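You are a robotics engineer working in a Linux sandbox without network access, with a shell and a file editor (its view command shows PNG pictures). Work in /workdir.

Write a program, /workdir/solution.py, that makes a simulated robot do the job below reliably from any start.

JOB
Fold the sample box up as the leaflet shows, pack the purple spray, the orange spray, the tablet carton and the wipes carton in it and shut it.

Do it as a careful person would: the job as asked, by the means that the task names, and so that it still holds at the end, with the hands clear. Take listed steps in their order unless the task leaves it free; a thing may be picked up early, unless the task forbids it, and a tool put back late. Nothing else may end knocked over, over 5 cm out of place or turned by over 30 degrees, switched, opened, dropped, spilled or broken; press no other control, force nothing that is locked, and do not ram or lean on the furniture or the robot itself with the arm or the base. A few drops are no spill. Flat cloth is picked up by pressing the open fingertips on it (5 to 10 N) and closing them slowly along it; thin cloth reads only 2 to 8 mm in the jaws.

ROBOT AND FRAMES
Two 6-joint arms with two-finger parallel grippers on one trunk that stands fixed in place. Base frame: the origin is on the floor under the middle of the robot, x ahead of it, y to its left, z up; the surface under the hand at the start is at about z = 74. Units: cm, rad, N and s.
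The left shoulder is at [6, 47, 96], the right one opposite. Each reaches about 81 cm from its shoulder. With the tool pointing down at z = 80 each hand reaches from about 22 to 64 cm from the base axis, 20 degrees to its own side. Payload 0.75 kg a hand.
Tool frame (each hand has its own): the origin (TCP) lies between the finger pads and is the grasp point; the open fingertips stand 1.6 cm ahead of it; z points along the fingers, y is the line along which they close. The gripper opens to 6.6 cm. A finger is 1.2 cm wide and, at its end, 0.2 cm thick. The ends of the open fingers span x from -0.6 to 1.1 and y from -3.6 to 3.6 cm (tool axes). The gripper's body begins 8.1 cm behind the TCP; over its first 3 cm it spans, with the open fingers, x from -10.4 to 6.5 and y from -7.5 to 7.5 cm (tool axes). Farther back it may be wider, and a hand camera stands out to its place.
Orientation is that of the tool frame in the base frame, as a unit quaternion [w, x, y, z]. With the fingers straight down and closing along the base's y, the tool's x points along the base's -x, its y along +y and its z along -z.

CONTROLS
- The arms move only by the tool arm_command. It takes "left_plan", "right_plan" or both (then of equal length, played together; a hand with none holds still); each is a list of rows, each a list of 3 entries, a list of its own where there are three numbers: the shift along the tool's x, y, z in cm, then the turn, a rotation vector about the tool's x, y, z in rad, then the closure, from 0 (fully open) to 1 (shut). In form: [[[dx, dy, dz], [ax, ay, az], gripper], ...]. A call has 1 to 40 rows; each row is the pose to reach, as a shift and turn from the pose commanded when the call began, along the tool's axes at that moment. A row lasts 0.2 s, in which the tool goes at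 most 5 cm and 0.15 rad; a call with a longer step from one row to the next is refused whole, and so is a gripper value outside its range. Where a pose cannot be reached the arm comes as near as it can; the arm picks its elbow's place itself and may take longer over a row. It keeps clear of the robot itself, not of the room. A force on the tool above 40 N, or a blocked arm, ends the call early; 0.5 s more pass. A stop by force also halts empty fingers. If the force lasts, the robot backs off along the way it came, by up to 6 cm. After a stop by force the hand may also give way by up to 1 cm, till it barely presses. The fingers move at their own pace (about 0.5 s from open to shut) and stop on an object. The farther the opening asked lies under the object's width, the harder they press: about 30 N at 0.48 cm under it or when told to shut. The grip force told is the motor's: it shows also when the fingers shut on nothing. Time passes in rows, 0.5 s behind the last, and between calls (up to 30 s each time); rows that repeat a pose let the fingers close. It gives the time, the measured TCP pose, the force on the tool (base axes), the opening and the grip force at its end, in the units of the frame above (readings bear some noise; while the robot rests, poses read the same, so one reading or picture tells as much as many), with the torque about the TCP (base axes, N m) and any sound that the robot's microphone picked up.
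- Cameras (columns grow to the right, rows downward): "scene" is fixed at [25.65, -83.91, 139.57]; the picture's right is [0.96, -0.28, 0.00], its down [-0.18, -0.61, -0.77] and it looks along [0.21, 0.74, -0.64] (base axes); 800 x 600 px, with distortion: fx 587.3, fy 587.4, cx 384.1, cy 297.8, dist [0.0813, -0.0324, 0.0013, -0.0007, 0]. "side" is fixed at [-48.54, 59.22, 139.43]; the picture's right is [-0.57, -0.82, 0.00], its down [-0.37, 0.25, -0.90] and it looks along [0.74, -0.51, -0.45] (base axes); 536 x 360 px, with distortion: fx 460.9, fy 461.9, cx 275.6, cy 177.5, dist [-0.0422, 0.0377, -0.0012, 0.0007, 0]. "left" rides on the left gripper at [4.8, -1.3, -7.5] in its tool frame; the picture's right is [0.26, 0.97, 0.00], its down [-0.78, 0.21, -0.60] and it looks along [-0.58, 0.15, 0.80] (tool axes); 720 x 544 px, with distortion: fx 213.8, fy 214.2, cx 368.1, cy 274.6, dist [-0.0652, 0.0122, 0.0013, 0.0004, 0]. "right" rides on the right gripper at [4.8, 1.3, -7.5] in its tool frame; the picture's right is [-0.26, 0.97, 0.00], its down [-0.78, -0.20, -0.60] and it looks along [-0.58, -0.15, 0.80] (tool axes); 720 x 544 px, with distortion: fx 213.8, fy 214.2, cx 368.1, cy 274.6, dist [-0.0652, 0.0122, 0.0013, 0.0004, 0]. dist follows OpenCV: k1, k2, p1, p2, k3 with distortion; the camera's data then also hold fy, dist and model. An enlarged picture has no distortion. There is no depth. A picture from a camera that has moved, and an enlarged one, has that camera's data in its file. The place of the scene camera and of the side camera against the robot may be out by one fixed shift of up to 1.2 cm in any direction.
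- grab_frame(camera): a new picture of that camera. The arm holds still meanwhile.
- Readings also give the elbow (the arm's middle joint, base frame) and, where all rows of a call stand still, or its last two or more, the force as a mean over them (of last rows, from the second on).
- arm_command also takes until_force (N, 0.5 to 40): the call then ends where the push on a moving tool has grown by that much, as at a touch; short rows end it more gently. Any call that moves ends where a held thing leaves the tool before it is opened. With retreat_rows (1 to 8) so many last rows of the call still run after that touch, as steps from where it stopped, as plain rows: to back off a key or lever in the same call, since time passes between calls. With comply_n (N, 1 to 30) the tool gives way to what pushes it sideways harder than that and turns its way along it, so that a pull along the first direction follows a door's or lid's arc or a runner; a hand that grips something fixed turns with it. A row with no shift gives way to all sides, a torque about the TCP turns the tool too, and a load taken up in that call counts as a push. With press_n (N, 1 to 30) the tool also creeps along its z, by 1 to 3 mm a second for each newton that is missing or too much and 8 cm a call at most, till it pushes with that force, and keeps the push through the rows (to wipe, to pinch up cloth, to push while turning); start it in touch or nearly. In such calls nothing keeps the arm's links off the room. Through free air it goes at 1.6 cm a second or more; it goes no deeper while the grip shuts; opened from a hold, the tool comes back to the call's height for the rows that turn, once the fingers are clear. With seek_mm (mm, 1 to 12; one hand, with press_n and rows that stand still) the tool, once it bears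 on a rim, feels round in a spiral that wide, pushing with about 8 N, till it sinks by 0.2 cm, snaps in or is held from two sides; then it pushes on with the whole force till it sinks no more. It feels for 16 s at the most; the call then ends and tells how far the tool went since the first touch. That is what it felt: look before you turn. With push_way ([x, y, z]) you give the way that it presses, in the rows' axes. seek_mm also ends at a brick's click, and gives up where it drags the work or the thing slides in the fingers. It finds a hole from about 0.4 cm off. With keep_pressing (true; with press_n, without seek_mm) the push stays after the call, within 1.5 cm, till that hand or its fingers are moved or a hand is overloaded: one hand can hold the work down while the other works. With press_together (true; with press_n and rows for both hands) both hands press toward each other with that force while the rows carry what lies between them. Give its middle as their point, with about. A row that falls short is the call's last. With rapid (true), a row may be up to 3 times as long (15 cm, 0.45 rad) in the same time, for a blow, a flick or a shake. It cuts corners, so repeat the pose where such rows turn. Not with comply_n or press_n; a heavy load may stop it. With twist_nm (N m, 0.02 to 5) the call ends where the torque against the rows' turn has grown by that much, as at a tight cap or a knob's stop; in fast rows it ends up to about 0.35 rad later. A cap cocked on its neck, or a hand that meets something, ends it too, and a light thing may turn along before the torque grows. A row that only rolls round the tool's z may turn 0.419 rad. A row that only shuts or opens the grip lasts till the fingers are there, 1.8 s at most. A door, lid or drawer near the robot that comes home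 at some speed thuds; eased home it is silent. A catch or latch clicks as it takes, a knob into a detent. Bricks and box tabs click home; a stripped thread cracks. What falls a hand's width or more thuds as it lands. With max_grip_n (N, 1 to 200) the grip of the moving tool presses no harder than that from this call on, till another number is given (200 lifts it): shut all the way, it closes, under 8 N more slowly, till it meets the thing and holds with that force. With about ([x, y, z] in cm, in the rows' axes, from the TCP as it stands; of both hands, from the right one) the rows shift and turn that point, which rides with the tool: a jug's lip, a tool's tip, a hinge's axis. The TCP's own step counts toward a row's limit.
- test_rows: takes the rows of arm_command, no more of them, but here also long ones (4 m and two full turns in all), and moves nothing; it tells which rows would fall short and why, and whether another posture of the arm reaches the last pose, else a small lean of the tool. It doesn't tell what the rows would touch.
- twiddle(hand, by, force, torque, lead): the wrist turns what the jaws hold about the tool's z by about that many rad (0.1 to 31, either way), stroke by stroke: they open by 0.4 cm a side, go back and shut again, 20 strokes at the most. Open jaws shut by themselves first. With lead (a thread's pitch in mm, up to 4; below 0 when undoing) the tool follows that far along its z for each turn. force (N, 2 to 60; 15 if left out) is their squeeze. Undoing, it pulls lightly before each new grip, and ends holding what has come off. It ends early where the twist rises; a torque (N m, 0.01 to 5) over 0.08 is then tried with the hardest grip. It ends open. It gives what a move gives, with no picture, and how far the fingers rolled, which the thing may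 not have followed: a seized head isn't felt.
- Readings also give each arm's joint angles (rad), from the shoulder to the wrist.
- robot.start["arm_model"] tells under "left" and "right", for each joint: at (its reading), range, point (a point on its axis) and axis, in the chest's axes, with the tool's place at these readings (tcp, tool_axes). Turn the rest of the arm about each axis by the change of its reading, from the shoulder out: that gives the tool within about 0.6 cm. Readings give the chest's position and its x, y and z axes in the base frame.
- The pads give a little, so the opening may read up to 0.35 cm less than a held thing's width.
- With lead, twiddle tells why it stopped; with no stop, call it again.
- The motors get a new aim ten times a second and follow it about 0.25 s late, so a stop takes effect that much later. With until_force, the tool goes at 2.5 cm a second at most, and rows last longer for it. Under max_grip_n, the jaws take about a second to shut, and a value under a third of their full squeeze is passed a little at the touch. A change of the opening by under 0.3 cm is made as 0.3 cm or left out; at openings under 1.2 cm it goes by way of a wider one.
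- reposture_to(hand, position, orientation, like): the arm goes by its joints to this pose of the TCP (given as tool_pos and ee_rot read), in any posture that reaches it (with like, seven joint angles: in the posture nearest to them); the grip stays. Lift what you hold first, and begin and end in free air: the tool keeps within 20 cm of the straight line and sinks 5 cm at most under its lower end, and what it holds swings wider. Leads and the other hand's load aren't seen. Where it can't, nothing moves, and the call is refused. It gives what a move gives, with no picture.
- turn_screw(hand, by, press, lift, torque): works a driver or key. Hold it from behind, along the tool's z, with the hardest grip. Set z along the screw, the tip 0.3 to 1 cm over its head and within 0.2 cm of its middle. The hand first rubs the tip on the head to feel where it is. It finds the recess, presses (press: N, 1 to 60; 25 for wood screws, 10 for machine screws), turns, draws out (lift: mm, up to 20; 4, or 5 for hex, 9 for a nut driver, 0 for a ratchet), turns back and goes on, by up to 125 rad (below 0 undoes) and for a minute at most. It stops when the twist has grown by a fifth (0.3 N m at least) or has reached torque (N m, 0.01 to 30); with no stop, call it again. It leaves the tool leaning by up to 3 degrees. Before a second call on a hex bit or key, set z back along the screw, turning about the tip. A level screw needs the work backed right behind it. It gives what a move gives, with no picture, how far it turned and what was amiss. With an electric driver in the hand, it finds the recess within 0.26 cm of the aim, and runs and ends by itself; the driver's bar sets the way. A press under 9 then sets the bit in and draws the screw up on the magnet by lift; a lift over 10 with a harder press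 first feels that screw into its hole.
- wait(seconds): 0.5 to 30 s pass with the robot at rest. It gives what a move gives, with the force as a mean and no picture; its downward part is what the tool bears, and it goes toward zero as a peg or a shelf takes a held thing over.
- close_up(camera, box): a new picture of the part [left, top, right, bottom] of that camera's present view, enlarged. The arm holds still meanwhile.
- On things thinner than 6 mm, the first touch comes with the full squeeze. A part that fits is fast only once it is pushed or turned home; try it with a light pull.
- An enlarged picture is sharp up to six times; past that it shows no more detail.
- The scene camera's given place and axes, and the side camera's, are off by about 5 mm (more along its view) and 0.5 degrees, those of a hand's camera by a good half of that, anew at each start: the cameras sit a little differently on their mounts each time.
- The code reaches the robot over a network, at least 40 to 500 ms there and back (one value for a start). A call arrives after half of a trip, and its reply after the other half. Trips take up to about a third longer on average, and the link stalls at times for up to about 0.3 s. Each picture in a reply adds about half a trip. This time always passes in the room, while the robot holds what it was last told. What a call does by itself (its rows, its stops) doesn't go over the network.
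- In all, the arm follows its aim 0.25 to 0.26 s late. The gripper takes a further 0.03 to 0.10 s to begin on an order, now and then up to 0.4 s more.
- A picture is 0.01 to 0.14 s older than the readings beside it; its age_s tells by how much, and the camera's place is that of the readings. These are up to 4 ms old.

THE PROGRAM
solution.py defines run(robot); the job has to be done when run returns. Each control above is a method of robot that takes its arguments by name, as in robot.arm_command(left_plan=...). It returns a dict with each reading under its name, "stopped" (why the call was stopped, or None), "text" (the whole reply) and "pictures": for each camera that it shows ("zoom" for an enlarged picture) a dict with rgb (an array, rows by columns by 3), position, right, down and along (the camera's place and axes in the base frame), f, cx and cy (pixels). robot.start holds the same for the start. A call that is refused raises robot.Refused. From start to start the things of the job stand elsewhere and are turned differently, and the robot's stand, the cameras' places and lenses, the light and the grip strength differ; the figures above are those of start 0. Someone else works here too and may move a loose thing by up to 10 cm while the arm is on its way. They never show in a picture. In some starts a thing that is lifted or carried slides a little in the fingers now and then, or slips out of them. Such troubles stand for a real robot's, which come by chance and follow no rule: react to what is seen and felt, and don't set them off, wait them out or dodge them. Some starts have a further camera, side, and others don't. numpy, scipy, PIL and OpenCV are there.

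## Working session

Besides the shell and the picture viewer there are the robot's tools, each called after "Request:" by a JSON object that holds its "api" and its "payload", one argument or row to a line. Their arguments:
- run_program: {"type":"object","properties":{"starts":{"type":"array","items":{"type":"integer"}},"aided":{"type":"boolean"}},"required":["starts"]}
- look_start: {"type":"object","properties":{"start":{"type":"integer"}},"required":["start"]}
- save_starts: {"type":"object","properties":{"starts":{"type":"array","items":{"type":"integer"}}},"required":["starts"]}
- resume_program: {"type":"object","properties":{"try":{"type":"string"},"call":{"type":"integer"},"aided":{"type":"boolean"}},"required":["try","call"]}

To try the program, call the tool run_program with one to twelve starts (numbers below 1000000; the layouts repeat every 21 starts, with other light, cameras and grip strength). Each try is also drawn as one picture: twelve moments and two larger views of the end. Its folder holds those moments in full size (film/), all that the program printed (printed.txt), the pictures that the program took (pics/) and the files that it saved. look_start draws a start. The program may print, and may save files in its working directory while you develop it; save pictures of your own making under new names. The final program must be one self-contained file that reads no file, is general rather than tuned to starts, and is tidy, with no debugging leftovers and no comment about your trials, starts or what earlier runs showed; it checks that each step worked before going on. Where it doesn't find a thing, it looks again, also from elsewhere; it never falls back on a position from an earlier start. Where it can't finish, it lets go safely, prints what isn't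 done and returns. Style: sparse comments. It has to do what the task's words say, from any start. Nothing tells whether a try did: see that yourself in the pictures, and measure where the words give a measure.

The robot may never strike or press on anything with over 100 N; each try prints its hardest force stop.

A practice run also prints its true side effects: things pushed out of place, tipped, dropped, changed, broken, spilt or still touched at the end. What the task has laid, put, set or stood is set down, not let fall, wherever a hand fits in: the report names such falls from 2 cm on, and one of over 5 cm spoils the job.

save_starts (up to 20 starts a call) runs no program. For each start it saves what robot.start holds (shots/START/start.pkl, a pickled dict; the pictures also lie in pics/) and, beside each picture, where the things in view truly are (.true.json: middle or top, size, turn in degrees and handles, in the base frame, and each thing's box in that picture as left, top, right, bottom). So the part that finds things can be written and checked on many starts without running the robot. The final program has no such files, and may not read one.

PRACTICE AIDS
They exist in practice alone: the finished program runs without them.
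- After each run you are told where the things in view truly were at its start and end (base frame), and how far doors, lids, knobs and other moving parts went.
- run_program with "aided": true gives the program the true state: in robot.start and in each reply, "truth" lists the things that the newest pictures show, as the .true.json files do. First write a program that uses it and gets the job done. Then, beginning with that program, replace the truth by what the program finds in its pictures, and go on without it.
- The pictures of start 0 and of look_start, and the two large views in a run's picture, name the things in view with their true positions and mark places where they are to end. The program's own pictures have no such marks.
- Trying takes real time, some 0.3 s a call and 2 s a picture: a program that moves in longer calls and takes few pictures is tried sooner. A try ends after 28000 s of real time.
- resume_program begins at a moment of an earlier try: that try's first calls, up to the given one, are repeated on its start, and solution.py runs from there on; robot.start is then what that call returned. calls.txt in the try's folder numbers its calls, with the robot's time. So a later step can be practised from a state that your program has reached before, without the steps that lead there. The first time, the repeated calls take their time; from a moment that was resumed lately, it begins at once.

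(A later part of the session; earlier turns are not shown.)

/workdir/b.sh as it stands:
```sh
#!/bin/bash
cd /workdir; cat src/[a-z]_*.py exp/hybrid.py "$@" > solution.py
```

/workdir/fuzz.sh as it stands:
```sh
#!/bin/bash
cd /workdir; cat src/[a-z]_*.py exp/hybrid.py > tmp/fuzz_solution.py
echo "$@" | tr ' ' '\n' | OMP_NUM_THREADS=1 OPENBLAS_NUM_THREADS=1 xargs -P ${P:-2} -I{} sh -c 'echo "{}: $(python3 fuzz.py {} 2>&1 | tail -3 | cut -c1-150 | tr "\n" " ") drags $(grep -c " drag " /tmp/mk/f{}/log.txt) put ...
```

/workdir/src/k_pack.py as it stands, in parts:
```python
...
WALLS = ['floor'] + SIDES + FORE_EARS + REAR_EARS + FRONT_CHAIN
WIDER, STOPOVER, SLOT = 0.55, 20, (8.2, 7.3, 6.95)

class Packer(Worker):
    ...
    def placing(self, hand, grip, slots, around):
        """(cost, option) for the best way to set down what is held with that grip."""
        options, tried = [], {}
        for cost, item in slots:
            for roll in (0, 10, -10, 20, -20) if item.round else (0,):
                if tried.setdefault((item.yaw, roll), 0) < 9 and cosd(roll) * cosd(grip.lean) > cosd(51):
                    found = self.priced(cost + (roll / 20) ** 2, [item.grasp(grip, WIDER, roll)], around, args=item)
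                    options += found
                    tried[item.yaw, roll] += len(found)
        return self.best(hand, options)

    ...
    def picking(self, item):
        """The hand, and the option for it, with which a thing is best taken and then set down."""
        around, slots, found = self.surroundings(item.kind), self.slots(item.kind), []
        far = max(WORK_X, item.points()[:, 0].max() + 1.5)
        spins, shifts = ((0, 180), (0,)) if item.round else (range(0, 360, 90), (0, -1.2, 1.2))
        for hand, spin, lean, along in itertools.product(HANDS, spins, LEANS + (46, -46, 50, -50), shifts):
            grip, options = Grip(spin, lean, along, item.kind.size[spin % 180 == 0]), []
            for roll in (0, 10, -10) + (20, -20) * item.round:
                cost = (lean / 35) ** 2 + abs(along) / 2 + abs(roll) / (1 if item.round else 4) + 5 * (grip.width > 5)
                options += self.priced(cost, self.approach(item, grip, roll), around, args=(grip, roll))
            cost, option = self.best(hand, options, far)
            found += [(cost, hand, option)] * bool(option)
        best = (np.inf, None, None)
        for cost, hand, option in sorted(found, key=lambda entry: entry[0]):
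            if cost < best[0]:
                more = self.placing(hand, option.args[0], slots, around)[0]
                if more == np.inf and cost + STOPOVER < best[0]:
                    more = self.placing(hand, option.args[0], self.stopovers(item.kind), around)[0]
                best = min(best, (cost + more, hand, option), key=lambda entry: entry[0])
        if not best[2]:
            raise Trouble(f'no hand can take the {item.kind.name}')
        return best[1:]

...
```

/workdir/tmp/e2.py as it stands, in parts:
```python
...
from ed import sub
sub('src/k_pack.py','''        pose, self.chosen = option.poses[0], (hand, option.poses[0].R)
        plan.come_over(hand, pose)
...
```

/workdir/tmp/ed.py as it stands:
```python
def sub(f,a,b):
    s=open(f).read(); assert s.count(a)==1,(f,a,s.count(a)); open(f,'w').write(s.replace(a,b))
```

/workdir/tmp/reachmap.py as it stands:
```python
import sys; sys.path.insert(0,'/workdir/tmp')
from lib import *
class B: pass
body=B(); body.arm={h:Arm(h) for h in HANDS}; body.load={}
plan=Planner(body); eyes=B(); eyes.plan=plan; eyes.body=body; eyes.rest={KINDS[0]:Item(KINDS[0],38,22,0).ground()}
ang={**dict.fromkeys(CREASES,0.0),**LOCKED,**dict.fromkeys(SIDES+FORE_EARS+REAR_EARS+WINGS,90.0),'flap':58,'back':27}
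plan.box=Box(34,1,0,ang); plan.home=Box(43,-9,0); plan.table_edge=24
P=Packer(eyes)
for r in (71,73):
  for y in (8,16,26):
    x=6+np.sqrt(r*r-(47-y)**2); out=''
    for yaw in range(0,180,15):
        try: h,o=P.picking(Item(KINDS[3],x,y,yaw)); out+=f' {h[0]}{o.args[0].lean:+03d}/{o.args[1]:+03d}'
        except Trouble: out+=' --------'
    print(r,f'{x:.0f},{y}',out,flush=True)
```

```bash
cd /workdir && python3 - <<'E'
import sys; sys.path.insert(0,'tmp')
from ed import sub
sub('src/k_pack.py','''            for roll in (0, 10, -10) + (20, -20) * item.round:
                cost = (lean / 35) ** 2 + abs(along) / 2 + abs(roll) / (1 if item.round else 4) + 5 * (grip.width > 5)
''','''            for roll in ROLLS:
                cost = ((lean / 35) ** 2 + 8 * (abs(lean) > 46) + abs(along) / 2 + 5 * (grip.width > 5)
                        + roll ** 2 / (10 if item.round else 40))
''')
sub('src/k_pack.py','for roll in (0, 10, -10, 20, -20) if item.round else (0,):','for roll in ROLLS if item.round else (0,):')
sub('src/k_pack.py','WIDER, STOPOVER, SLOT','ROLLS = (0, 10, -10, 20, -20)\nWIDER, STOPOVER, SLOT')
E
./lib.sh; sed -i 's/(71,73)/(69,71,73)/' tmp/reachmap.py; time python3 tmp/reachmap.py; ./b.sh; ./mocks.sh 0 5; ./fuzz.sh 218 230
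```

```text
69 63,8  l-46/-10 l+42/-10 l+42/+00 l+42/+10 l-42/+10 l+42/+00 l-46/-10 l+42/-10 l+42/+00 l+42/+10 l-42/+10 l+42/+00
69 68,16  l+42/+00 l+46/+10 l+42/-10 l+42/+00 l-34/+00 l+42/-10 l+42/+00 l+42/-20 l+42/-10 l+42/+00 l-34/+00 l+42/-10
69 72,26  l+42/+00 l+42/+10 l+42/+20 l+42/+00 l+42/+10 l-34/+00 l+42/+00 l+42/+10 l+46/-10 l+42/+00 l+42/+10 l-34/+00
71 65,8  l+46/+10 l+42/-20 l+42/-10 l-42/+00 l+42/-10 l+42/+00 l+42/+10 l+42/-20 l+42/-10 l-42/+00 l+42/-10 l+46/+00
71 70,16  l+42/+10 l+42/+20 l+42/-10 l+42/+00 l+42/+10 l+42/-10 l+42/+10 l+42/+20 l+46/-10 l+46/+00 l+42/+10 l+46/-10
71 74,26  l+46/+00 l+46/+10 l+42/-20 l+42/-10 l+42/+00 l+42/+20 l+42/+00 l+42/+10 l+42/-20 l+42/-10 l+42/+00 l+42/+20
73 68,8  -------- -------- l-50/+10 l-50/-10 l-50/+20 l-50/+00 -------- -------- l+46/-10 l-50/-10 l-50/+20 l+46/+00
73 72,16  l-46/-10 -------- l+42/-20 l-50/+00 l-50/-20 l-50/+10 l-46/-10 -------- l+42/-20 l-50/+00 l-50/-20 l+46/-10
73 76,26  l+46/+00 -------- -------- l-50/+10 l-50/-10 l-50/+20 l+46/+00 -------- -------- l+46/-10 l-50/-10 l-50/+20
0: the box is folded, packed and shut mock ok 1391.5999999999992 550  drags 3 puts 4 !! 1
5: the box is folded, packed and shut mock ok 1585.3999999999987 620  drags 8 puts 4 !! 1
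218: edge 30 sam(47,-6,189) pur(40,24,158) ora(46,21,158) tab(65,22,-70) wip(69,13,21) the box is folded, packed and shut  drags 8 puts 5 !! 1
230: edge 18 sam(35,-4,211) pur(23,25,176) ora(30,25,176) tab(59,10,144) wip(51,23,-61) the box is folded, packed and shut  drags 4 puts 4 !! 1
real	1m40.704s
user	1m40.838s
sys	0m0.032s
```

```bash
cd /workdir && ./b.sh && grep -n "ROLLS" solution.py | cut -c1-150 && ls runs | tail -3
```

```text
2144:ROLLS = (0, 10, -10, 20, -20)
2212:            for roll in ROLLS if item.round else (0,):
2232:            for roll in ROLLS:
103_start55
103_start65
103_start68
```

Request:
{"api": "run_program", "payload": {
  "starts": [56,57,58,59,60,61,63,64,66,67,69,70],
  "aided": true
}}

```text
start 56: the program ran to its end; ended at 1827 s after 1388 calls; force stops 1, the hardest at 40 N; side effects: none; picture: runs/104_start56/film.png
truly, at the start (base frame, cm): sample box middle [41.8, -18.6, 74.1], turned 169.0 degrees; purple spray middle [37.3, 20.3, 76.1], turned -114.0 degrees; sample box inside top [41.7, -18.7, 74.3], turned 169.0 degrees; orange spray middle [34.7, 14.4, 76.1], turned -114.0 degrees; tablet carton middle [51.3, 12.2, 75.1], turned 44.0 degrees; wipes carton middle [63.4, 20.3, 75.0], turned -109.0 degrees; bottle rest middle [35.9, 17.4, 74.6], turned -114.0 degrees; sample box right side middle [29.9, -16.4, 74.1], turned to 0.0 degrees (shut 90.0, open 0.0); sample box back wall middle [39.8, -29.0, 74.1], turned to -0.0 degrees (shut 90.0, open 0.0); sample box front wall middle [43.7, -8.2, 74.1], turned to -0.0 degrees (shut 90.0, open 0.0); sample box right back ear middle [28.0, -26.7, 74.1], turned to 0.0 degrees (shut 90.0, open 0.0); sample box right front ear middle [31.9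, -5.8, 74.1], turned to -0.0 degrees (shut 90.0, open 0.0); sample box wall top middle [44.2, -5.5, 74.1], turned to -0.0 degrees (shut 90.0, open 0.0); sample box left side middle [53.6, -20.8, 74.1], turned to 0.0 degrees (shut 90.0, open 0.0); sample box inner wall middle [44.7, -2.8, 74.1], turned to 0.0 degrees (shut 90.0, open 0.0); sample box left back ear middle [51.7, -31.1, 74.1], turned to 0.0 degrees (shut 90.0, open 0.0)
truly, at the end (base frame, cm): sample box middle [33.0, -3.0, 74.1], turned 168.0 degrees; bottle rest middle [36.0, 15.8, 74.6], turned -113.0 degrees; sample box back wall middle [31.3, -11.0, 76.6], turned to 89.5 degrees (shut 90.0, open 0.0); sample box right back ear middle [24.6, -9.2, 76.6], turned to 90.9 degrees (shut 90.0, open 0.0); sample box right front ear middle [28.1, 6.1, 76.6], turned to 89.6 degrees (shut 90.0, open 0.0); sample box wall top middle [34.7, 4.7, 79.0], turned to 80.8 degrees (shut 90.0, open 0.0); sample box lid middle [32.9, -3.5, 78.8], turned to 91.9 degrees (shut 90.0, open 0.0); sample box front wall middle [34.8, 5.0, 76.6], turned to 89.5 degrees (shut 90.0, open 0.0); sample box inner wall middle [34.6, 4.3, 76.7], turned to 98.3 degrees (shut 90.0, open 0.0); sample box lid flap middle [34.5, 3.9, 76.6], turned to 88.3 degrees (shut 90.0, open 0.0); sample box right lid wing middle [24.0, -1.4, 76.9], turned to 91.5 degrees (shut 90.0, open 0.0); sample box left lid wing middle [42.0, -5.2, 76.9], turned to 89.2 degrees (shut 90.0, open 0.0); sample box right side middle [23.6, -1.0, 76.6], turned to 89.3 degrees (shut 90.0, open 0.0); sample box left side middle [42.5, -5.1, 76.6], turned to 89.3 degrees (shut 90.0, open 0.0); folded teal t-shirt middle [47.6, -67.0, 76.9], turned -89.0 degrees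; folded teal t-shirt middle [47.2, -66.8, 74.9], turned -91.0 degrees
truly, parts that move: sample box right side turns from 90 (shut) to 0 (open) degrees: 0 at the start, 0 to 151.2 on the way, 89.3 at the end; sample box back wall turns from 90 (shut) to 0 (open) degrees: -0 at the start, -0.2 to 90.6 on the way, 89.5 at the end; sample box front wall turns from 90 (shut) to 0 (open) degrees: -0 at the start, -0 to 90.6 on the way, 89.5 at the end; sample box right back ear turns from 90 (shut) to 0 (open) degrees: 0 at the start, -37.8 to 172 on the way, 90.9 at the end; sample box right front ear turns from 90 (shut) to 0 (open) degrees: -0 at the start, -37.4 to 163.7 on the way, 89.6 at the end; sample box wall top turns from 90 (shut) to 0 (open) degrees: -0 at the start, -0 to 97.6 on the way, 80.8 at the end; sample box left side turns from 90 (shut) to 0 (open) degrees: 0 at the start, 0 to 150.5 on the way, 89.3 at the end; sample box inner wall turns from 90 (shut) to 0 (open) degrees: 0 at the start, 0 to 109.7 on the way, 98.3 at the end
the box is folded, packed and shut

start 57: the program did not end by itself; ended at 153 s after 111 calls; force stops 0; side effects: none; picture: runs/104_start57/film.png
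truly, at the start (base frame, cm): sample box middle [35.9, -3.9, 74.1], turned 152.0 degrees; purple spray middle [28.4, 19.5, 76.1], turned 67.0 degrees; sample box inside top [35.8, -4.1, 74.3], turned 152.0 degrees; orange spray middle [30.9, 25.3, 76.1], turned 67.0 degrees; tablet carton middle [44.0, 26.9, 75.1], turned -106.0 degrees; wipes carton middle [55.6, 18.9, 75.0], turned 148.0 degrees; sample box front wall middle [40.8, 5.4, 74.1], turned to -0.0 degrees (shut 90.0, open 0.0); sample box right side middle [25.2, 1.7, 74.1], turned to 0.0 degrees (shut 90.0, open 0.0); sample box back wall middle [30.9, -13.3, 74.1], turned to -0.0 degrees (shut 90.0, open 0.0); sample box wall top middle [42.1, 7.9, 74.1], turned to -0.0 degrees (shut 90.0, open 0.0); sample box left side middle [46.5, -9.6, 74.1], turned to 0.0 degrees (shut 90.0, open 0.0); sample box right front ear middle [30.2, 11.2, 74.1], turned to -0.0 degrees (shut 90.0, open 0.0); sample box inner wall middle [43.4, 10.2, 74.1], turned to -0.0 degrees (shut 90.0, open 0.0); sample box right back ear middle [20.3, -7.6, 74.1], turned to 0.0 degrees (shut 90.0, open 0.0); sample box left front ear middle [51.5, -0.1, 74.1], turned to -0.0 degrees (shut 90.0, open 0.0); sample box left back ear middle [41.6, -18.8, 74.1], turned to 0.0 degrees (shut 90.0, open 0.0)
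truly, at the end (base frame, cm): sample box middle [35.9, -3.9, 74.1], turned 152.0 degrees; purple spray middle [28.4, 19.5, 76.1], turned 67.0 degrees; sample box inside top [35.8, -4.1, 74.3], turned 152.0 degrees; orange spray middle [30.9, 25.3, 76.1], turned 67.0 degrees; tablet carton middle [44.0, 26.9, 75.1], turned -106.0 degrees; wipes carton middle [55.6, 18.9, 75.0], turned 148.0 degrees; sample box lid flap middle [21.7, -30.6, 74.1], turned to 0.0 degrees (shut 90.0, open 0.0); sample box left lid wing middle [35.8, -27.6, 74.1], turned to 0.0 degrees (shut 90.0, open 0.0); sample box lid middle [26.2, -22.1, 74.1], turned to -0.0 degrees (shut 90.0, open 0.0); bottle rest middle [29.7, 22.3, 74.6], turned 67.0 degrees; sample box right lid wing middle [16.3, -17.3, 74.1], turned to 0.0 degrees (shut 90.0, open 0.0); sample box back wall middle [30.9, -13.3, 74.1], turned to -0.0 degrees (shut 90.0, open 0.0); sample box left back ear middle [41.6, -18.8, 74.1], turned to 0.0 degrees (shut 90.0, open 0.0); sample box right front ear middle [30.2, 11.2, 74.1], turned to -0.0 degrees (shut 90.0, open 0.0); folded teal t-shirt middle [42.6, -62.0, 76.9], turned -89.0 degrees; sample box right back ear middle [20.3, -7.6, 74.1], turned to 0.0 degrees (shut 90.0, open 0.0)
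truly, parts that move: sample box front wall turns from 90 (shut) to 0 (open) degrees: -0 at the start, -0 to -0 on the way, -0 at the end; sample box right side turns from 90 (shut) to 0 (open) degrees: 0 at the start, 0 to 0 on the way, 0 at the end; sample box back wall turns from 90 (shut) to 0 (open) degrees: -0 at the start, -0 to -0 on the way, -0 at the end; sample box wall top turns from 90 (shut) to 0 (open) degrees: -0 at the start, -0 to -0 on the way, -0 at the end; sample box left side turns from 90 (shut) to 0 (open) degrees: 0 at the start, 0 to 0 on the way, 0 at the end; sample box right front ear turns from 90 (shut) to 0 (open) degrees: -0 at the start, -0 to -0 on the way, -0 at the end; sample box inner wall turns from 90 (shut) to 0 (open) degrees: -0 at the start, -0 to -0 on the way, -0 at the end; sample box right back ear turns from 90 (shut) to 0 (open) degrees: 0 at the start, 0 to 0 on the way, 0 at the end

start 58: the program ran to its end; ended at 1955 s after 1452 calls; force stops 2, the hardest at 40 N; side effects: sample box on the floor; sample orange on the floor; picture: runs/104_start58/film.png
truly, at the start (base frame, cm): sample box middle [41.3, -4.1, 74.2], turned 176.0 degrees; purple spray middle [40.2, 25.5, 76.1], turned -78.0 degrees; sample box inside top [41.3, -4.3, 74.3], turned 176.0 degrees; orange spray middle [41.4, 19.3, 76.1], turned -78.0 degrees; tablet carton middle [54.9, 23.1, 75.1], turned -90.0 degrees; wipes carton middle [62.2, 25.3, 75.0], turned 104.0 degrees; bottle rest middle [40.8, 22.4, 74.6], turned -78.0 degrees; sample box right side middle [29.2, -3.4, 74.2], turned to -0.0 degrees (shut 90.0, open 0.0); sample box right back ear middle [28.6, -13.9, 74.2], turned to 0.0 degrees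 (shut 90.0, open 0.0); sample box back wall middle [40.6, -14.7, 74.1], turned to -0.0 degrees (shut 90.0, open 0.0); sample box right front ear middle [29.9, 7.3, 74.1], turned to -0.0 degrees (shut 90.0, open 0.0); sample box front wall middle [41.9, 6.4, 74.1], turned to -0.0 degrees (shut 90.0, open 0.0); sample box inner wall middle [42.3, 11.9, 74.1], turned to 0.0 degrees (shut 90.0, open 0.0); sample box wall top middle [42.1, 9.2, 74.1], turned to 0.0 degrees (shut 90.0, open 0.0); sample box left side middle [53.3, -4.9, 74.2], turned to -0.0 degrees (shut 90.0, open 0.0); sample box right lid wing middle [29.0, -24.3, 74.1], turned to 0.0 degrees (shut 90.0, open 0.0)
truly, at the end (base frame, cm): sample box middle [35.0, 21.1, 4.5], turned -180.0 degrees; purple spray middle [33.0, 4.7, 1.9], turned -138.0 degrees; sample box inside top [35.0, 20.9, 4.6], turned -180.0 degrees; orange spray middle [19.7, 14.8, 1.5], turned -161.0 degrees; tablet carton middle [31.2, -0.4, 1.4], turned -122.0 degrees; wipes carton middle [39.2, 6.2, 2.5], turned 172.0 degrees; bottle rest middle [40.7, 22.8, 74.6], turned -79.0 degrees; folded teal t-shirt middle [52.7, -62.0, 76.9], turned -89.0 degrees; folded teal t-shirt middle [52.2, -61.8, 74.9], turned -91.0 degrees
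truly, parts that move: sample box right side turns from 90 (shut) to 0 (open) degrees: -0 at the start, -0.1 to 161.5 on the way, 88.7 at the end; sample box right back ear turns from 90 (shut) to 0 (open) degrees: 0 at the start, -78.9 to 172 on the way, 79.8 at the end; sample box back wall turns from 90 (shut) to 0 (open) degrees: -0 at the start, -0.8 to 26.6 on the way, 21.1 at the end; sample box right front ear turns from 90 (shut) to 0 (open) degrees: -0 at the start, -78.9 to 168.1 on the way, 89.6 at the end; sample box front wall turns from 90 (shut) to 0 (open) degrees: -0 at the start, -4.3 to 90.6 on the way, 89.5 at the end; sample box inner wall turns from 90 (shut) to 0 (open) degrees: 0 at the start, 0 to 110.1 on the way, 97.1 at the end; sample box wall top turns from 90 (shut) to 0 (open) degrees: 0 at the start, 0 to 97.4 on the way, 81.9 at the end; sample box left side turns from 90 (shut) to 0 (open) degrees: -0 at the start, -0 to 160.9 on the way, 89.4 at the end
the box cannot be made out; not done: shutting it

start 59: the program ran to its end; ended at 2404 s after 1410 calls; force stops 0; side effects: none; picture: runs/104_start59/film.png
truly, at the start (base frame, cm): sample box middle [39.9, -8.4, 74.1], turned 154.0 degrees; purple spray middle [42.1, 19.0, 76.1], turned -166.0 degrees; sample box inside top [39.8, -8.6, 74.3], turned 154.0 degrees; orange spray middle [35.9, 17.4, 76.1], turned -166.0 degrees; tablet carton middle [52.0, 14.8, 75.1], turned 7.0 degrees; wipes carton middle [63.8, 11.3, 75.0], turned 54.0 degrees; bottle rest middle [39.0, 18.3, 74.6], turned -166.0 degrees; sample box right front ear middle [33.7, 6.5, 74.1], turned to -0.0 degrees (shut 90.0, open 0.0); sample box inner wall middle [46.9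, 6.0, 74.1], turned to -0.0 degrees (shut 90.0, open 0.0); sample box right side middle [29.0, -3.2, 74.1], turned to 0.0 degrees (shut 90.0, open 0.0); sample box wall top middle [45.7, 3.6, 74.1], turned to -0.0 degrees (shut 90.0, open 0.0); sample box back wall middle [35.3, -18.0, 74.1], turned to -0.0 degrees (shut 90.0, open 0.0); sample box right back ear middle [24.5, -12.7, 74.1], turned to 0.0 degrees (shut 90.0, open 0.0); sample box front wall middle [44.5, 1.1, 74.1], turned to -0.0 degrees (shut 90.0, open 0.0); sample box left side middle [50.8, -13.7, 74.1], turned to 0.0 degrees (shut 90.0, open 0.0); sample box left back ear middle [46.2, -23.1, 74.1], turned to 0.0 degrees (shut 90.0, open 0.0)
truly, at the end (base frame, cm): sample box middle [30.8, -1.2, 74.1], turned -180.0 degrees; purple spray middle [29.7, -7.2, 75.9], turned 96.0 degrees; orange spray middle [29.1, -3.5, 75.9], turned -89.0 degrees; bottle rest middle [38.3, 19.1, 74.6], turned -171.0 degrees; sample box back wall middle [30.9, -9.5, 76.6], turned to 87.4 degrees (shut 90.0, open 0.0); sample box right back ear middle [23.9, -9.1, 76.6], turned to 89.4 degrees (shut 90.0, open 0.0); sample box wall top middle [30.7, 6.6, 79.0], turned to 85.6 degrees (shut 90.0, open 0.0); sample box front wall middle [30.7, 7.0, 76.6], turned to 89.4 degrees (shut 90.0, open 0.0); sample box right front ear middle [24.0, 6.6, 76.6], turned to 89.6 degrees (shut 90.0, open 0.0); sample box left back ear middle [37.8, -9.0, 76.6], turned to 89.4 degrees (shut 90.0, open 0.0); sample box inner wall middle [30.7, 6.3, 76.6], turned to 93.6 degrees (shut 90.0, open 0.0); sample box lid flap middle [30.7, 5.8, 76.6], turned to 85.8 degrees (shut 90.0, open 0.0); sample box lid middle [30.8, -1.9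, 78.8], turned to 93.9 degrees (shut 90.0, open 0.0); sample box right lid wing middle [21.6, -1.7, 76.9], turned to 88.8 degrees (shut 90.0, open 0.0); sample box right side middle [21.1, -1.3, 76.6], turned to 89.4 degrees (shut 90.0, open 0.0); sample box left lid wing middle [40.1, -1.6, 76.9], turned to 87.8 degrees (shut 90.0, open 0.0)
truly, parts that move: sample box right front ear turns from 90 (shut) to 0 (open) degrees: -0 at the start, -78.9 to 172 on the way, 89.6 at the end; sample box inner wall turns from 90 (shut) to 0 (open) degrees: -0 at the start, -0 to 109.9 on the way, 93.6 at the end; sample box right side turns from 90 (shut) to 0 (open) degrees: 0 at the start, 0 to 161.2 on the way, 89.4 at the end; sample box wall top turns from 90 (shut) to 0 (open) degrees: -0 at the start, -0 to 97.7 on the way, 85.6 at the end; sample box back wall turns from 90 (shut) to 0 (open) degrees: -0 at the start, -0.3 to 90.5 on the way, 87.4 at the end; sample box right back ear turns from 90 (shut) to 0 (open) degrees: 0 at the start, -78.9 to 172 on the way, 89.4 at the end; sample box front wall turns from 90 (shut) to 0 (open) degrees: -0 at the start, -0.6 to 90.7 on the way, 89.4 at the end; sample box left side turns from 90 (shut) to 0 (open) degrees: 0 at the start, 0 to 148.5 on the way, 89.4 at the end
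the box is folded, packed and shut

start 60: the program ran to its end; ended at 1890 s after 1795 calls; force stops 1, the hardest at 40 N; side effects: none; picture: runs/104_start60/film.png
truly, at the start (base frame, cm): sample box middle [45.5, -5.3, 74.1], turned -169.0 degrees; purple spray middle [29.4, 26.4, 76.1], turned -77.0 degrees; sample box inside top [45.6, -5.5, 74.3], turned -169.0 degrees; orange spray middle [30.8, 20.2, 76.1], turned -77.0 degrees; tablet carton middle [41.7, 27.6, 75.1], turned -73.0 degrees; wipes carton middle [49.8, 25.7, 75.0], turned 24.0 degrees; sample box right side middle [33.7, -7.6, 74.1], turned to 0.0 degrees (shut 90.0, open 0.0); sample box right front ear middle [31.6, 2.9, 74.1], turned to -0.0 degrees (shut 90.0, open 0.0); sample box front wall middle [43.5, 5.1, 74.1], turned to -0.0 degrees (shut 90.0, open 0.0); sample box right back ear middle [35.7, -17.9, 74.1], turned to 0.0 degrees (shut 90.0, open 0.0); sample box wall top middle [43.0, 7.8, 74.1], turned to -0.0 degrees (shut 90.0, open 0.0); sample box inner wall middle [42.5, 10.4, 74.1], turned to 0.0 degrees (shut 90.0, open 0.0); sample box back wall middle [47.6, -15.7, 74.1], turned to -0.0 degrees (shut 90.0, open 0.0); sample box left side middle [57.4, -3.0, 74.1], turned to 0.0 degrees (shut 90.0, open 0.0); sample box left front ear middle [55.3, 7.5, 74.1], turned to -0.0 degrees (shut 90.0, open 0.0); sample box right lid wing middle [38.7, -28.0, 74.1], turned to 0.0 degrees (shut 90.0, open 0.0)
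truly, at the end (base frame, cm): sample box middle [36.6, 4.0, 74.1], turned -167.0 degrees; bottle rest middle [29.9, 23.7, 74.6], turned -78.0 degrees; sample box wall top middle [34.9, 11.7, 79.0], turned to 84.4 degrees (shut 90.0, open 0.0); sample box front wall middle [34.8, 12.0, 76.6], turned to 89.5 degrees (shut 90.0, open 0.0); sample box right front ear middle [28.3, 10.2, 76.6], turned to 89.6 degrees (shut 90.0, open 0.0); sample box inner wall middle [35.0, 11.3, 76.7], turned to 95.6 degrees (shut 90.0, open 0.0); sample box lid flap middle [35.1, 11.0, 76.6], turned to 87.5 degrees (shut 90.0, open 0.0); folded teal t-shirt middle [42.7, -62.0, 76.9], turned -89.0 degrees; folded teal t-shirt middle [42.2, -61.8, 74.9], turned -91.0 degrees; sample box right back ear middle [31.5, -5.2, 76.6], turned to 89.6 degrees (shut 90.0, open 0.0); sample box lid middle [36.7, 3.5, 78.8], turned to 91.7 degrees (shut 90.0, open 0.0); sample box right lid wing middle [27.7, 1.7, 76.9], turned to 89.7 degrees (shut 90.0, open 0.0); sample box right side middle [27.2, 1.9, 76.6], turned to 89.3 degrees (shut 90.0, open 0.0); sample box back wall middle [38.4, -4.0, 76.6], turned to 89.6 degrees (shut 90.0, open 0.0); sample box left lid wing middle [45.6, 5.7, 76.9], turned to 91.5 degrees (shut 90.0, open 0.0); sample box left side middle [46.1, 6.1, 76.6], turned to 89.3 degrees (shut 90.0, open 0.0)
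truly, parts that move: sample box right side turns from 90 (shut) to 0 (open) degrees: 0 at the start, 0 to 161 on the way, 89.3 at the end; sample box right front ear turns from 90 (shut) to 0 (open) degrees: -0 at the start, -78.8 to 172 on the way, 89.6 at the end; sample box front wall turns from 90 (shut) to 0 (open) degrees: -0 at the start, -1.6 to 90.6 on the way, 89.5 at the end; sample box right back ear turns from 90 (shut) to 0 (open) degrees: 0 at the start, -78.7 to 168.1 on the way, 89.6 at the end; sample box wall top turns from 90 (shut) to 0 (open) degrees: -0 at the start, -0 to 97.7 on the way, 84.4 at the end; sample box inner wall turns from 90 (shut) to 0 (open) degrees: 0 at the start, 0 to 110 on the way, 95.6 at the end; sample box back wall turns from 90 (shut) to 0 (open) degrees: -0 at the start, -0.3 to 90.5 on the way, 89.6 at the end; sample box left side turns from 90 (shut) to 0 (open) degrees: 0 at the start, 0 to 161.5 on the way, 89.3 at the end
the box is folded, packed and shut

start 61: the program ran to its end; ended at 2371 s after 1709 calls; force stops 1, the hardest at 40 N; side effects: none; picture: runs/104_start61/film.png
truly, at the start (base frame, cm): sample box middle [35.3, -6.8, 74.1], turned -149.0 degrees; purple spray middle [33.6, 24.0, 76.1], turned 180.0 degrees; sample box inside top [35.4, -6.9, 74.3], turned -149.0 degrees; orange spray middle [27.2, 24.0, 76.1], turned 180.0 degrees; tablet carton middle [59.2, 17.9, 75.1], turned 53.0 degrees; wipes carton middle [46.8, 19.5, 75.0], turned 164.0 degrees; bottle rest middle [30.4, 24.0, 74.6], turned 180.0 degrees; sample box front wall middle [29.9, 2.3, 74.1], turned to -0.0 degrees (shut 90.0, open 0.0); sample box right side middle [24.9, -13.0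, 74.1], turned to 0.0 degrees (shut 90.0, open 0.0); sample box right front ear middle [19.4, -3.7, 74.1], turned to -0.0 degrees (shut 90.0, open 0.0); sample box wall top middle [28.5, 4.7, 74.1], turned to -0.0 degrees (shut 90.0, open 0.0); sample box left front ear middle [40.2, 8.6, 74.1], turned to -0.0 degrees (shut 90.0, open 0.0); sample box inner wall middle [27.1, 7.0, 74.1], turned to 0.0 degrees (shut 90.0, open 0.0); sample box back wall middle [40.7, -15.9, 74.1], turned to -0.0 degrees (shut 90.0, open 0.0); sample box right back ear middle [30.3, -22.0, 74.1], turned to 0.0 degrees (shut 90.0, open 0.0); sample box left side middle [45.7, -0.6, 74.1], turned to 0.0 degrees (shut 90.0, open 0.0)
truly, at the end (base frame, cm): sample box middle [30.5, 1.1, 74.1], turned -168.0 degrees; purple spray middle [30.7, -4.4, 75.9], turned 102.0 degrees; orange spray middle [29.5, -0.2, 75.9], turned 103.0 degrees; tablet carton middle [25.7, 3.8, 75.4], turned -168.0 degrees; wipes carton middle [33.2, 4.7, 75.3], turned -168.0 degrees; bottle rest middle [29.7, 24.0, 74.6], turned -178.0 degrees; sample box wall top middle [28.8, 8.8, 79.0], turned to 83.6 degrees (shut 90.0, open 0.0); sample box front wall middle [28.7, 9.1, 76.6], turned to 89.4 degrees (shut 90.0, open 0.0); sample box inner wall middle [28.9, 8.4, 76.7], turned to 95.5 degrees (shut 90.0, open 0.0); sample box lid flap middle [29.0, 8.0, 76.6], turned to 88.7 degrees (shut 90.0, open 0.0); sample box back wall middle [32.2, -6.9, 76.6], turned to 89.9 degrees (shut 90.0, open 0.0); folded teal t-shirt middle [42.6, -62.0, 76.9], turned -89.0 degrees; folded teal t-shirt middle [42.2, -61.8, 74.9], turned -91.0 degrees; sample box lid middle [30.6, 0.6, 78.8], turned to 91.5 degrees (shut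 90.0, open 0.0); sample box right lid wing middle [21.5, -1.1, 76.9], turned to 89.7 degrees (shut 90.0, open 0.0); sample box right side middle [21.0, -1.0, 76.6], turned to 89.3 degrees (shut 90.0, open 0.0)
truly, parts that move: sample box front wall turns from 90 (shut) to 0 (open) degrees: -0 at the start, -3.6 to 90.7 on the way, 89.4 at the end; sample box right side turns from 90 (shut) to 0 (open) degrees: 0 at the start, 0 to 161 on the way, 89.3 at the end; sample box right front ear turns from 90 (shut) to 0 (open) degrees: -0 at the start, -78.6 to 172 on the way, 89.7 at the end; sample box wall top turns from 90 (shut) to 0 (open) degrees: -0 at the start, -0 to 97.3 on the way, 83.6 at the end; sample box left front ear turns from 90 (shut) to 0 (open) degrees: -0 at the start, -78.9 to 172 on the way, 89.6 at the end; sample box inner wall turns from 90 (shut) to 0 (open) degrees: 0 at the start, 0 to 109.7 on the way, 95.5 at the end; sample box back wall turns from 90 (shut) to 0 (open) degrees: -0 at the start, -0.7 to 90.5 on the way, 89.9 at the end; sample box right back ear turns from 90 (shut) to 0 (open) degrees: 0 at the start, -78.3 to 168.6 on the way, 89.6 at the end
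the box is folded, packed and shut

start 63: the program ran to its end; ended at 2081 s after 1445 calls; force stops 1, the hardest at 40 N; side effects: none; picture: runs/104_start63/film.png
truly, at the start (base frame, cm): sample box middle [43.4, -14.5, 74.1], turned 165.0 degrees; purple spray middle [31.5, 19.7, 76.1], turned -25.0 degrees; sample box inside top [43.3, -14.6, 74.3], turned 165.0 degrees; orange spray middle [37.3, 17.0, 76.1], turned -25.0 degrees; tablet carton middle [66.2, 16.3, 75.1], turned 137.0 degrees; wipes carton middle [54.1, 18.5, 75.0], turned 91.0 degrees; sample box right side middle [31.7, -11.3, 74.1], turned to 0.0 degrees (shut 90.0, open 0.0); sample box right back ear middle [29.0, -21.4, 74.1], turned to 0.0 degrees (shut 90.0, open 0.0); sample box right front ear middle [34.6, -0.9, 74.1], turned to -0.0 degrees (shut 90.0, open 0.0); sample box back wall middle [40.6, -24.7, 74.1], turned to -0.0 degrees (shut 90.0, open 0.0); sample box front wall middle [46.2, -4.3, 74.1], turned to -0.0 degrees (shut 90.0, open 0.0); sample box right lid wing middle [27.2, -31.7, 74.1], turned to 0.0 degrees (shut 90.0, open 0.0); sample box wall top middle [46.9, -1.6, 74.1], turned to -0.0 degrees (shut 90.0, open 0.0); bottle rest middle [34.3, 18.3, 74.6], turned -25.0 degrees; sample box inner wall middle [47.6, 1.0, 74.1], turned to 0.0 degrees (shut 90.0, open 0.0); sample box lid middle [37.9, -34.4, 74.1], turned to 0.0 degrees (shut 90.0, open 0.0)
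truly, at the end (base frame, cm): sample box middle [31.3, 1.2, 74.1], turned 170.0 degrees; purple spray middle [29.9, -4.0, 75.9], turned -102.0 degrees; sample box inside top [31.3, 1.0, 74.3], turned 170.0 degrees; orange spray middle [32.7, -0.4, 75.8], turned 79.0 degrees; tablet carton middle [75.0, 12.4, 75.1], turned 139.0 degrees; wipes carton middle [54.1, 18.5, 75.0], turned 91.0 degrees; sample box lid flap middle [26.6, -24.8, 84.7], turned to 62.2 degrees (shut 90.0, open 0.0); sample box lid middle [27.9, -17.9, 79.5], turned to -1.1 degrees (shut 90.0, open 0.0); sample box left lid wing middle [37.0, -19.1, 81.3], turned to 88.6 degrees (shut 90.0, open 0.0); sample box right lid wing middle [18.8, -15.8, 81.3], turned to 85.6 degrees (shut 90.0, open 0.0); bottle rest middle [33.7, 18.5, 74.6], turned -25.0 degrees; sample box right front ear middle [26.1, 10.1, 76.6], turned to 89.6 degrees (shut 90.0, open 0.0); sample box wall top middle [32.8, 8.9, 79.0], turned to 81.2 degrees (shut 90.0, open 0.0); sample box front wall middle [32.8, 9.2, 76.6], turned to 89.5 degrees (shut 90.0, open 0.0); sample box inner wall middle [32.7, 8.5, 76.7], turned to 97.8 degrees (shut 90.0, open 0.0); sample box back wall middle [29.5, -9.0, 75.2], turned to 26.1 degrees (shut 90.0, open 0.0)
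truly, parts that move: sample box right side turns from 90 (shut) to 0 (open) degrees: 0 at the start, 0 to 161.4 on the way, 89.9 at the end; sample box right back ear turns from 90 (shut) to 0 (open) degrees: 0 at the start, -78.9 to 170 on the way, 89.9 at the end; sample box right front ear turns from 90 (shut) to 0 (open) degrees: -0 at the start, -78.9 to 170.1 on the way, 89.6 at the end; sample box back wall turns from 90 (shut) to 0 (open) degrees: -0 at the start, -0.4 to 26.1 on the way, 26.1 at the end; sample box front wall turns from 90 (shut) to 0 (open) degrees: -0 at the start, -1.9 to 90.6 on the way, 89.5 at the end; sample box right lid wing turns from 90 (shut) to 0 (open) degrees: 0 at the start, 0 to 158.2 on the way, 85.6 at the end; sample box wall top turns from 90 (shut) to 0 (open) degrees: -0 at the start, -0 to 98.3 on the way, 81.2 at the end; sample box inner wall turns from 90 (shut) to 0 (open) degrees: 0 at the start, 0 to 99.8 on the way, 97.8 at the end
the tablet carton is not packed; not done: packing it, shutting it

start 64: the program ran to its end; ended at 2659 s after 1513 calls; force stops 3, the hardest at 40 N; side effects: none; picture: runs/104_start64/film.png
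truly, at the start (base frame, cm): sample box middle [42.3, -7.9, 74.1], turned 175.0 degrees; purple spray middle [39.8, 23.9, 76.1], turned -171.0 degrees; sample box inside top [42.2, -8.1, 74.3], turned 175.0 degrees; orange spray middle [33.5, 22.9, 76.1], turned -171.0 degrees; tablet carton middle [49.4, 17.5, 75.1], turned -111.0 degrees; wipes carton middle [59.1, 27.5, 75.0], turned -99.0 degrees; sample box right side middle [30.2, -6.8, 74.1], turned to 0.0 degrees (shut 90.0, open 0.0); sample box right front ear middle [31.2, 3.9, 74.1], turned to -0.0 degrees (shut 90.0, open 0.0); sample box front wall middle [43.2, 2.6, 74.1], turned to -0.0 degrees (shut 90.0, open 0.0); sample box wall top middle [43.5, 5.3, 74.1], turned to -0.0 degrees (shut 90.0, open 0.0); bottle rest middle [36.7, 23.4, 74.6], turned -171.0 degrees; sample box right back ear middle [29.3, -17.3, 74.1], turned to 0.0 degrees (shut 90.0, open 0.0); sample box back wall middle [41.3, -18.5, 74.1], turned to -0.0 degrees (shut 90.0, open 0.0); sample box inner wall middle [43.7, 8.0, 74.1], turned to 0.0 degrees (shut 90.0, open 0.0); sample box left side middle [54.3, -9.0, 74.1], turned to 0.0 degrees (shut 90.0, open 0.0); sample box left front ear middle [55.2, 1.7, 74.1], turned to -0.0 degrees (shut 90.0, open 0.0)
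truly, at the end (base frame, cm): sample box middle [32.6, 2.5, 74.1], turned -179.0 degrees; bottle rest middle [36.5, 23.4, 74.6], turned -170.0 degrees; sample box wall top middle [32.4, 10.4, 79.0], turned to 82.8 degrees (shut 90.0, open 0.0); sample box right front ear middle [25.7, 10.2, 76.6], turned to 89.6 degrees (shut 90.0, open 0.0); sample box front wall middle [32.4, 10.7, 76.6], turned to 89.5 degrees (shut 90.0, open 0.0); sample box inner wall middle [32.4, 10.0, 76.7], turned to 97.3 degrees (shut 90.0, open 0.0); sample box lid flap middle [32.4, 9.7, 76.7], turned to 87.8 degrees (shut 90.0, open 0.0); sample box right back ear middle [25.8, -5.3, 76.6], turned to 92.8 degrees (shut 90.0, open 0.0); sample box back wall middle [32.8, -5.7, 76.6], turned to 89.8 degrees (shut 90.0, open 0.0); folded teal t-shirt middle [47.6, -62.0, 76.9], turned -89.0 degrees; sample box lid middle [32.6, 2.0, 78.8], turned to 91.3 degrees (shut 90.0, open 0.0); sample box right lid wing middle [23.3, 2.1, 77.0], turned to 87.7 degrees (shut 90.0, open 0.0); folded teal t-shirt middle [47.2, -61.8, 74.9], turned -91.0 degrees; sample box right side middle [22.9, 2.3, 76.6], turned to 89.3 degrees (shut 90.0, open 0.0); sample box left lid wing middle [41.8, 2.5, 77.0], turned to 89.5 degrees (shut 90.0, open 0.0); sample box left side middle [42.3, 2.7, 76.6], turned to 89.3 degrees (shut 90.0, open 0.0)
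truly, parts that move: sample box right side turns from 90 (shut) to 0 (open) degrees: 0 at the start, 0 to 158 on the way, 89.3 at the end; sample box right front ear turns from 90 (shut) to 0 (open) degrees: -0 at the start, -69.2 to 166.3 on the way, 89.6 at the end; sample box front wall turns from 90 (shut) to 0 (open) degrees: -0 at the start, -2.9 to 90.7 on the way, 89.5 at the end; sample box wall top turns from 90 (shut) to 0 (open) degrees: -0 at the start, -0 to 97.5 on the way, 82.8 at the end; sample box right back ear turns from 90 (shut) to 0 (open) degrees: 0 at the start, -69.1 to 172 on the way, 92.8 at the end; sample box back wall turns from 90 (shut) to 0 (open) degrees: -0 at the start, -0.5 to 90.6 on the way, 89.8 at the end; sample box inner wall turns from 90 (shut) to 0 (open) degrees: 0 at the start, 0 to 112.1 on the way, 97.3 at the end; sample box left side turns from 90 (shut) to 0 (open) degrees: 0 at the start, 0 to 161 on the way, 89.3 at the end
the box is folded, packed and shut

start 66: the program ran to its end; ended at 2231 s after 1493 calls; force stops 0; side effects: none; picture: runs/104_start66/film.png
truly, at the start (base frame, cm): sample box middle [44.8, -18.3, 74.1], turned -178.0 degrees; purple spray middle [40.4, 10.6, 76.1], turned 85.0 degrees; sample box inside top [44.8, -18.4, 74.3], turned -178.0 degrees; orange spray middle [41.0, 17.0, 76.1], turned 85.0 degrees; tablet carton middle [56.7, 2.7, 75.1], turned 110.0 degrees; wipes carton middle [61.8, 14.6, 75.0], turned -139.0 degrees; sample box right side middle [32.7, -18.6, 74.1], turned to 0.0 degrees (shut 90.0, open 0.0); sample box right front ear middle [32.4, -7.9, 74.1], turned to -0.0 degrees (shut 90.0, open 0.0); bottle rest middle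 [40.8, 13.8, 74.6], turned 85.0 degrees; sample box front wall middle [44.5, -7.7, 74.1], turned to -0.0 degrees (shut 90.0, open 0.0); sample box wall top middle [44.4, -5.0, 74.1], turned to -0.0 degrees (shut 90.0, open 0.0); sample box right back ear middle [33.0, -29.1, 74.1], turned to 0.0 degrees (shut 90.0, open 0.0); sample box inner wall middle [44.3, -2.3, 74.1], turned to 0.0 degrees (shut 90.0, open 0.0); sample box back wall middle [45.1, -28.8, 74.1], turned to -0.0 degrees (shut 90.0, open 0.0); sample box left side middle [56.8, -17.9, 74.1], turned to 0.0 degrees (shut 90.0, open 0.0); sample box left front ear middle [56.5, -7.2, 74.1], turned to -0.0 degrees (shut 90.0, open 0.0)
truly, at the end (base frame, cm): sample box middle [32.6, -3.2, 74.1], turned 170.0 degrees; tablet carton middle [38.1, -1.4, 75.4], turned 167.0 degrees; sample box back wall middle [31.2, -11.3, 76.6], turned to 88.1 degrees (shut 90.0, open 0.0); sample box right back ear middle [24.4, -9.7, 76.6], turned to 91.2 degrees (shut 90.0, open 0.0); bottle rest middle [41.1, 14.0, 74.6], turned 85.0 degrees; sample box right front ear middle [27.3, 5.6, 76.6], turned to 89.6 degrees (shut 90.0, open 0.0); sample box wall top middle [34.0, 4.5, 79.0], turned to 81.3 degrees (shut 90.0, open 0.0); sample box lid middle [32.5, -3.9, 78.8], turned to 93.0 degrees (shut 90.0, open 0.0); sample box front wall middle [34.0, 4.8, 76.6], turned to 89.5 degrees (shut 90.0, open 0.0); sample box inner wall middle [33.9, 4.1, 76.7], turned to 97.8 degrees (shut 90.0, open 0.0); sample box lid flap middle [33.8, 3.7, 76.7], turned to 86.8 degrees (shut 90.0, open 0.0); sample box right lid wing middle [23.6, -2.1, 76.9], turned to 93.0 degrees (shut 90.0, open 0.0); sample box left lid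 wing middle [41.7, -5.2, 76.9], turned to 88.3 degrees (shut 90.0, open 0.0); sample box right side middle [23.1, -1.6, 76.6], turned to 89.4 degrees (shut 90.0, open 0.0); sample box left side middle [42.2, -4.9, 76.6], turned to 89.3 degrees (shut 90.0, open 0.0)
truly, parts that move: sample box right side turns from 90 (shut) to 0 (open) degrees: 0 at the start, 0 to 160.7 on the way, 89.4 at the end; sample box right front ear turns from 90 (shut) to 0 (open) degrees: -0 at the start, -77.6 to 163.8 on the way, 89.6 at the end; sample box front wall turns from 90 (shut) to 0 (open) degrees: -0 at the start, -0 to 90.6 on the way, 89.5 at the end; sample box wall top turns from 90 (shut) to 0 (open) degrees: -0 at the start, -0 to 97.4 on the way, 81.3 at the end; sample box right back ear turns from 90 (shut) to 0 (open) degrees: 0 at the start, -77.5 to 172 on the way, 91.2 at the end; sample box inner wall turns from 90 (shut) to 0 (open) degrees: 0 at the start, 0 to 111.3 on the way, 97.8 at the end; sample box back wall turns from 90 (shut) to 0 (open) degrees: -0 at the start, -0.4 to 90.5 on the way, 88.1 at the end; sample box left side turns from 90 (shut) to 0 (open) degrees: 0 at the start, 0 to 161.8 on the way, 89.3 at the end
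the box is folded, packed and shut

start 67: the program ran to its end; ended at 1793 s after 1471 calls; force stops 1, the hardest at 40 N; side effects: none; picture: runs/104_start67/film.png
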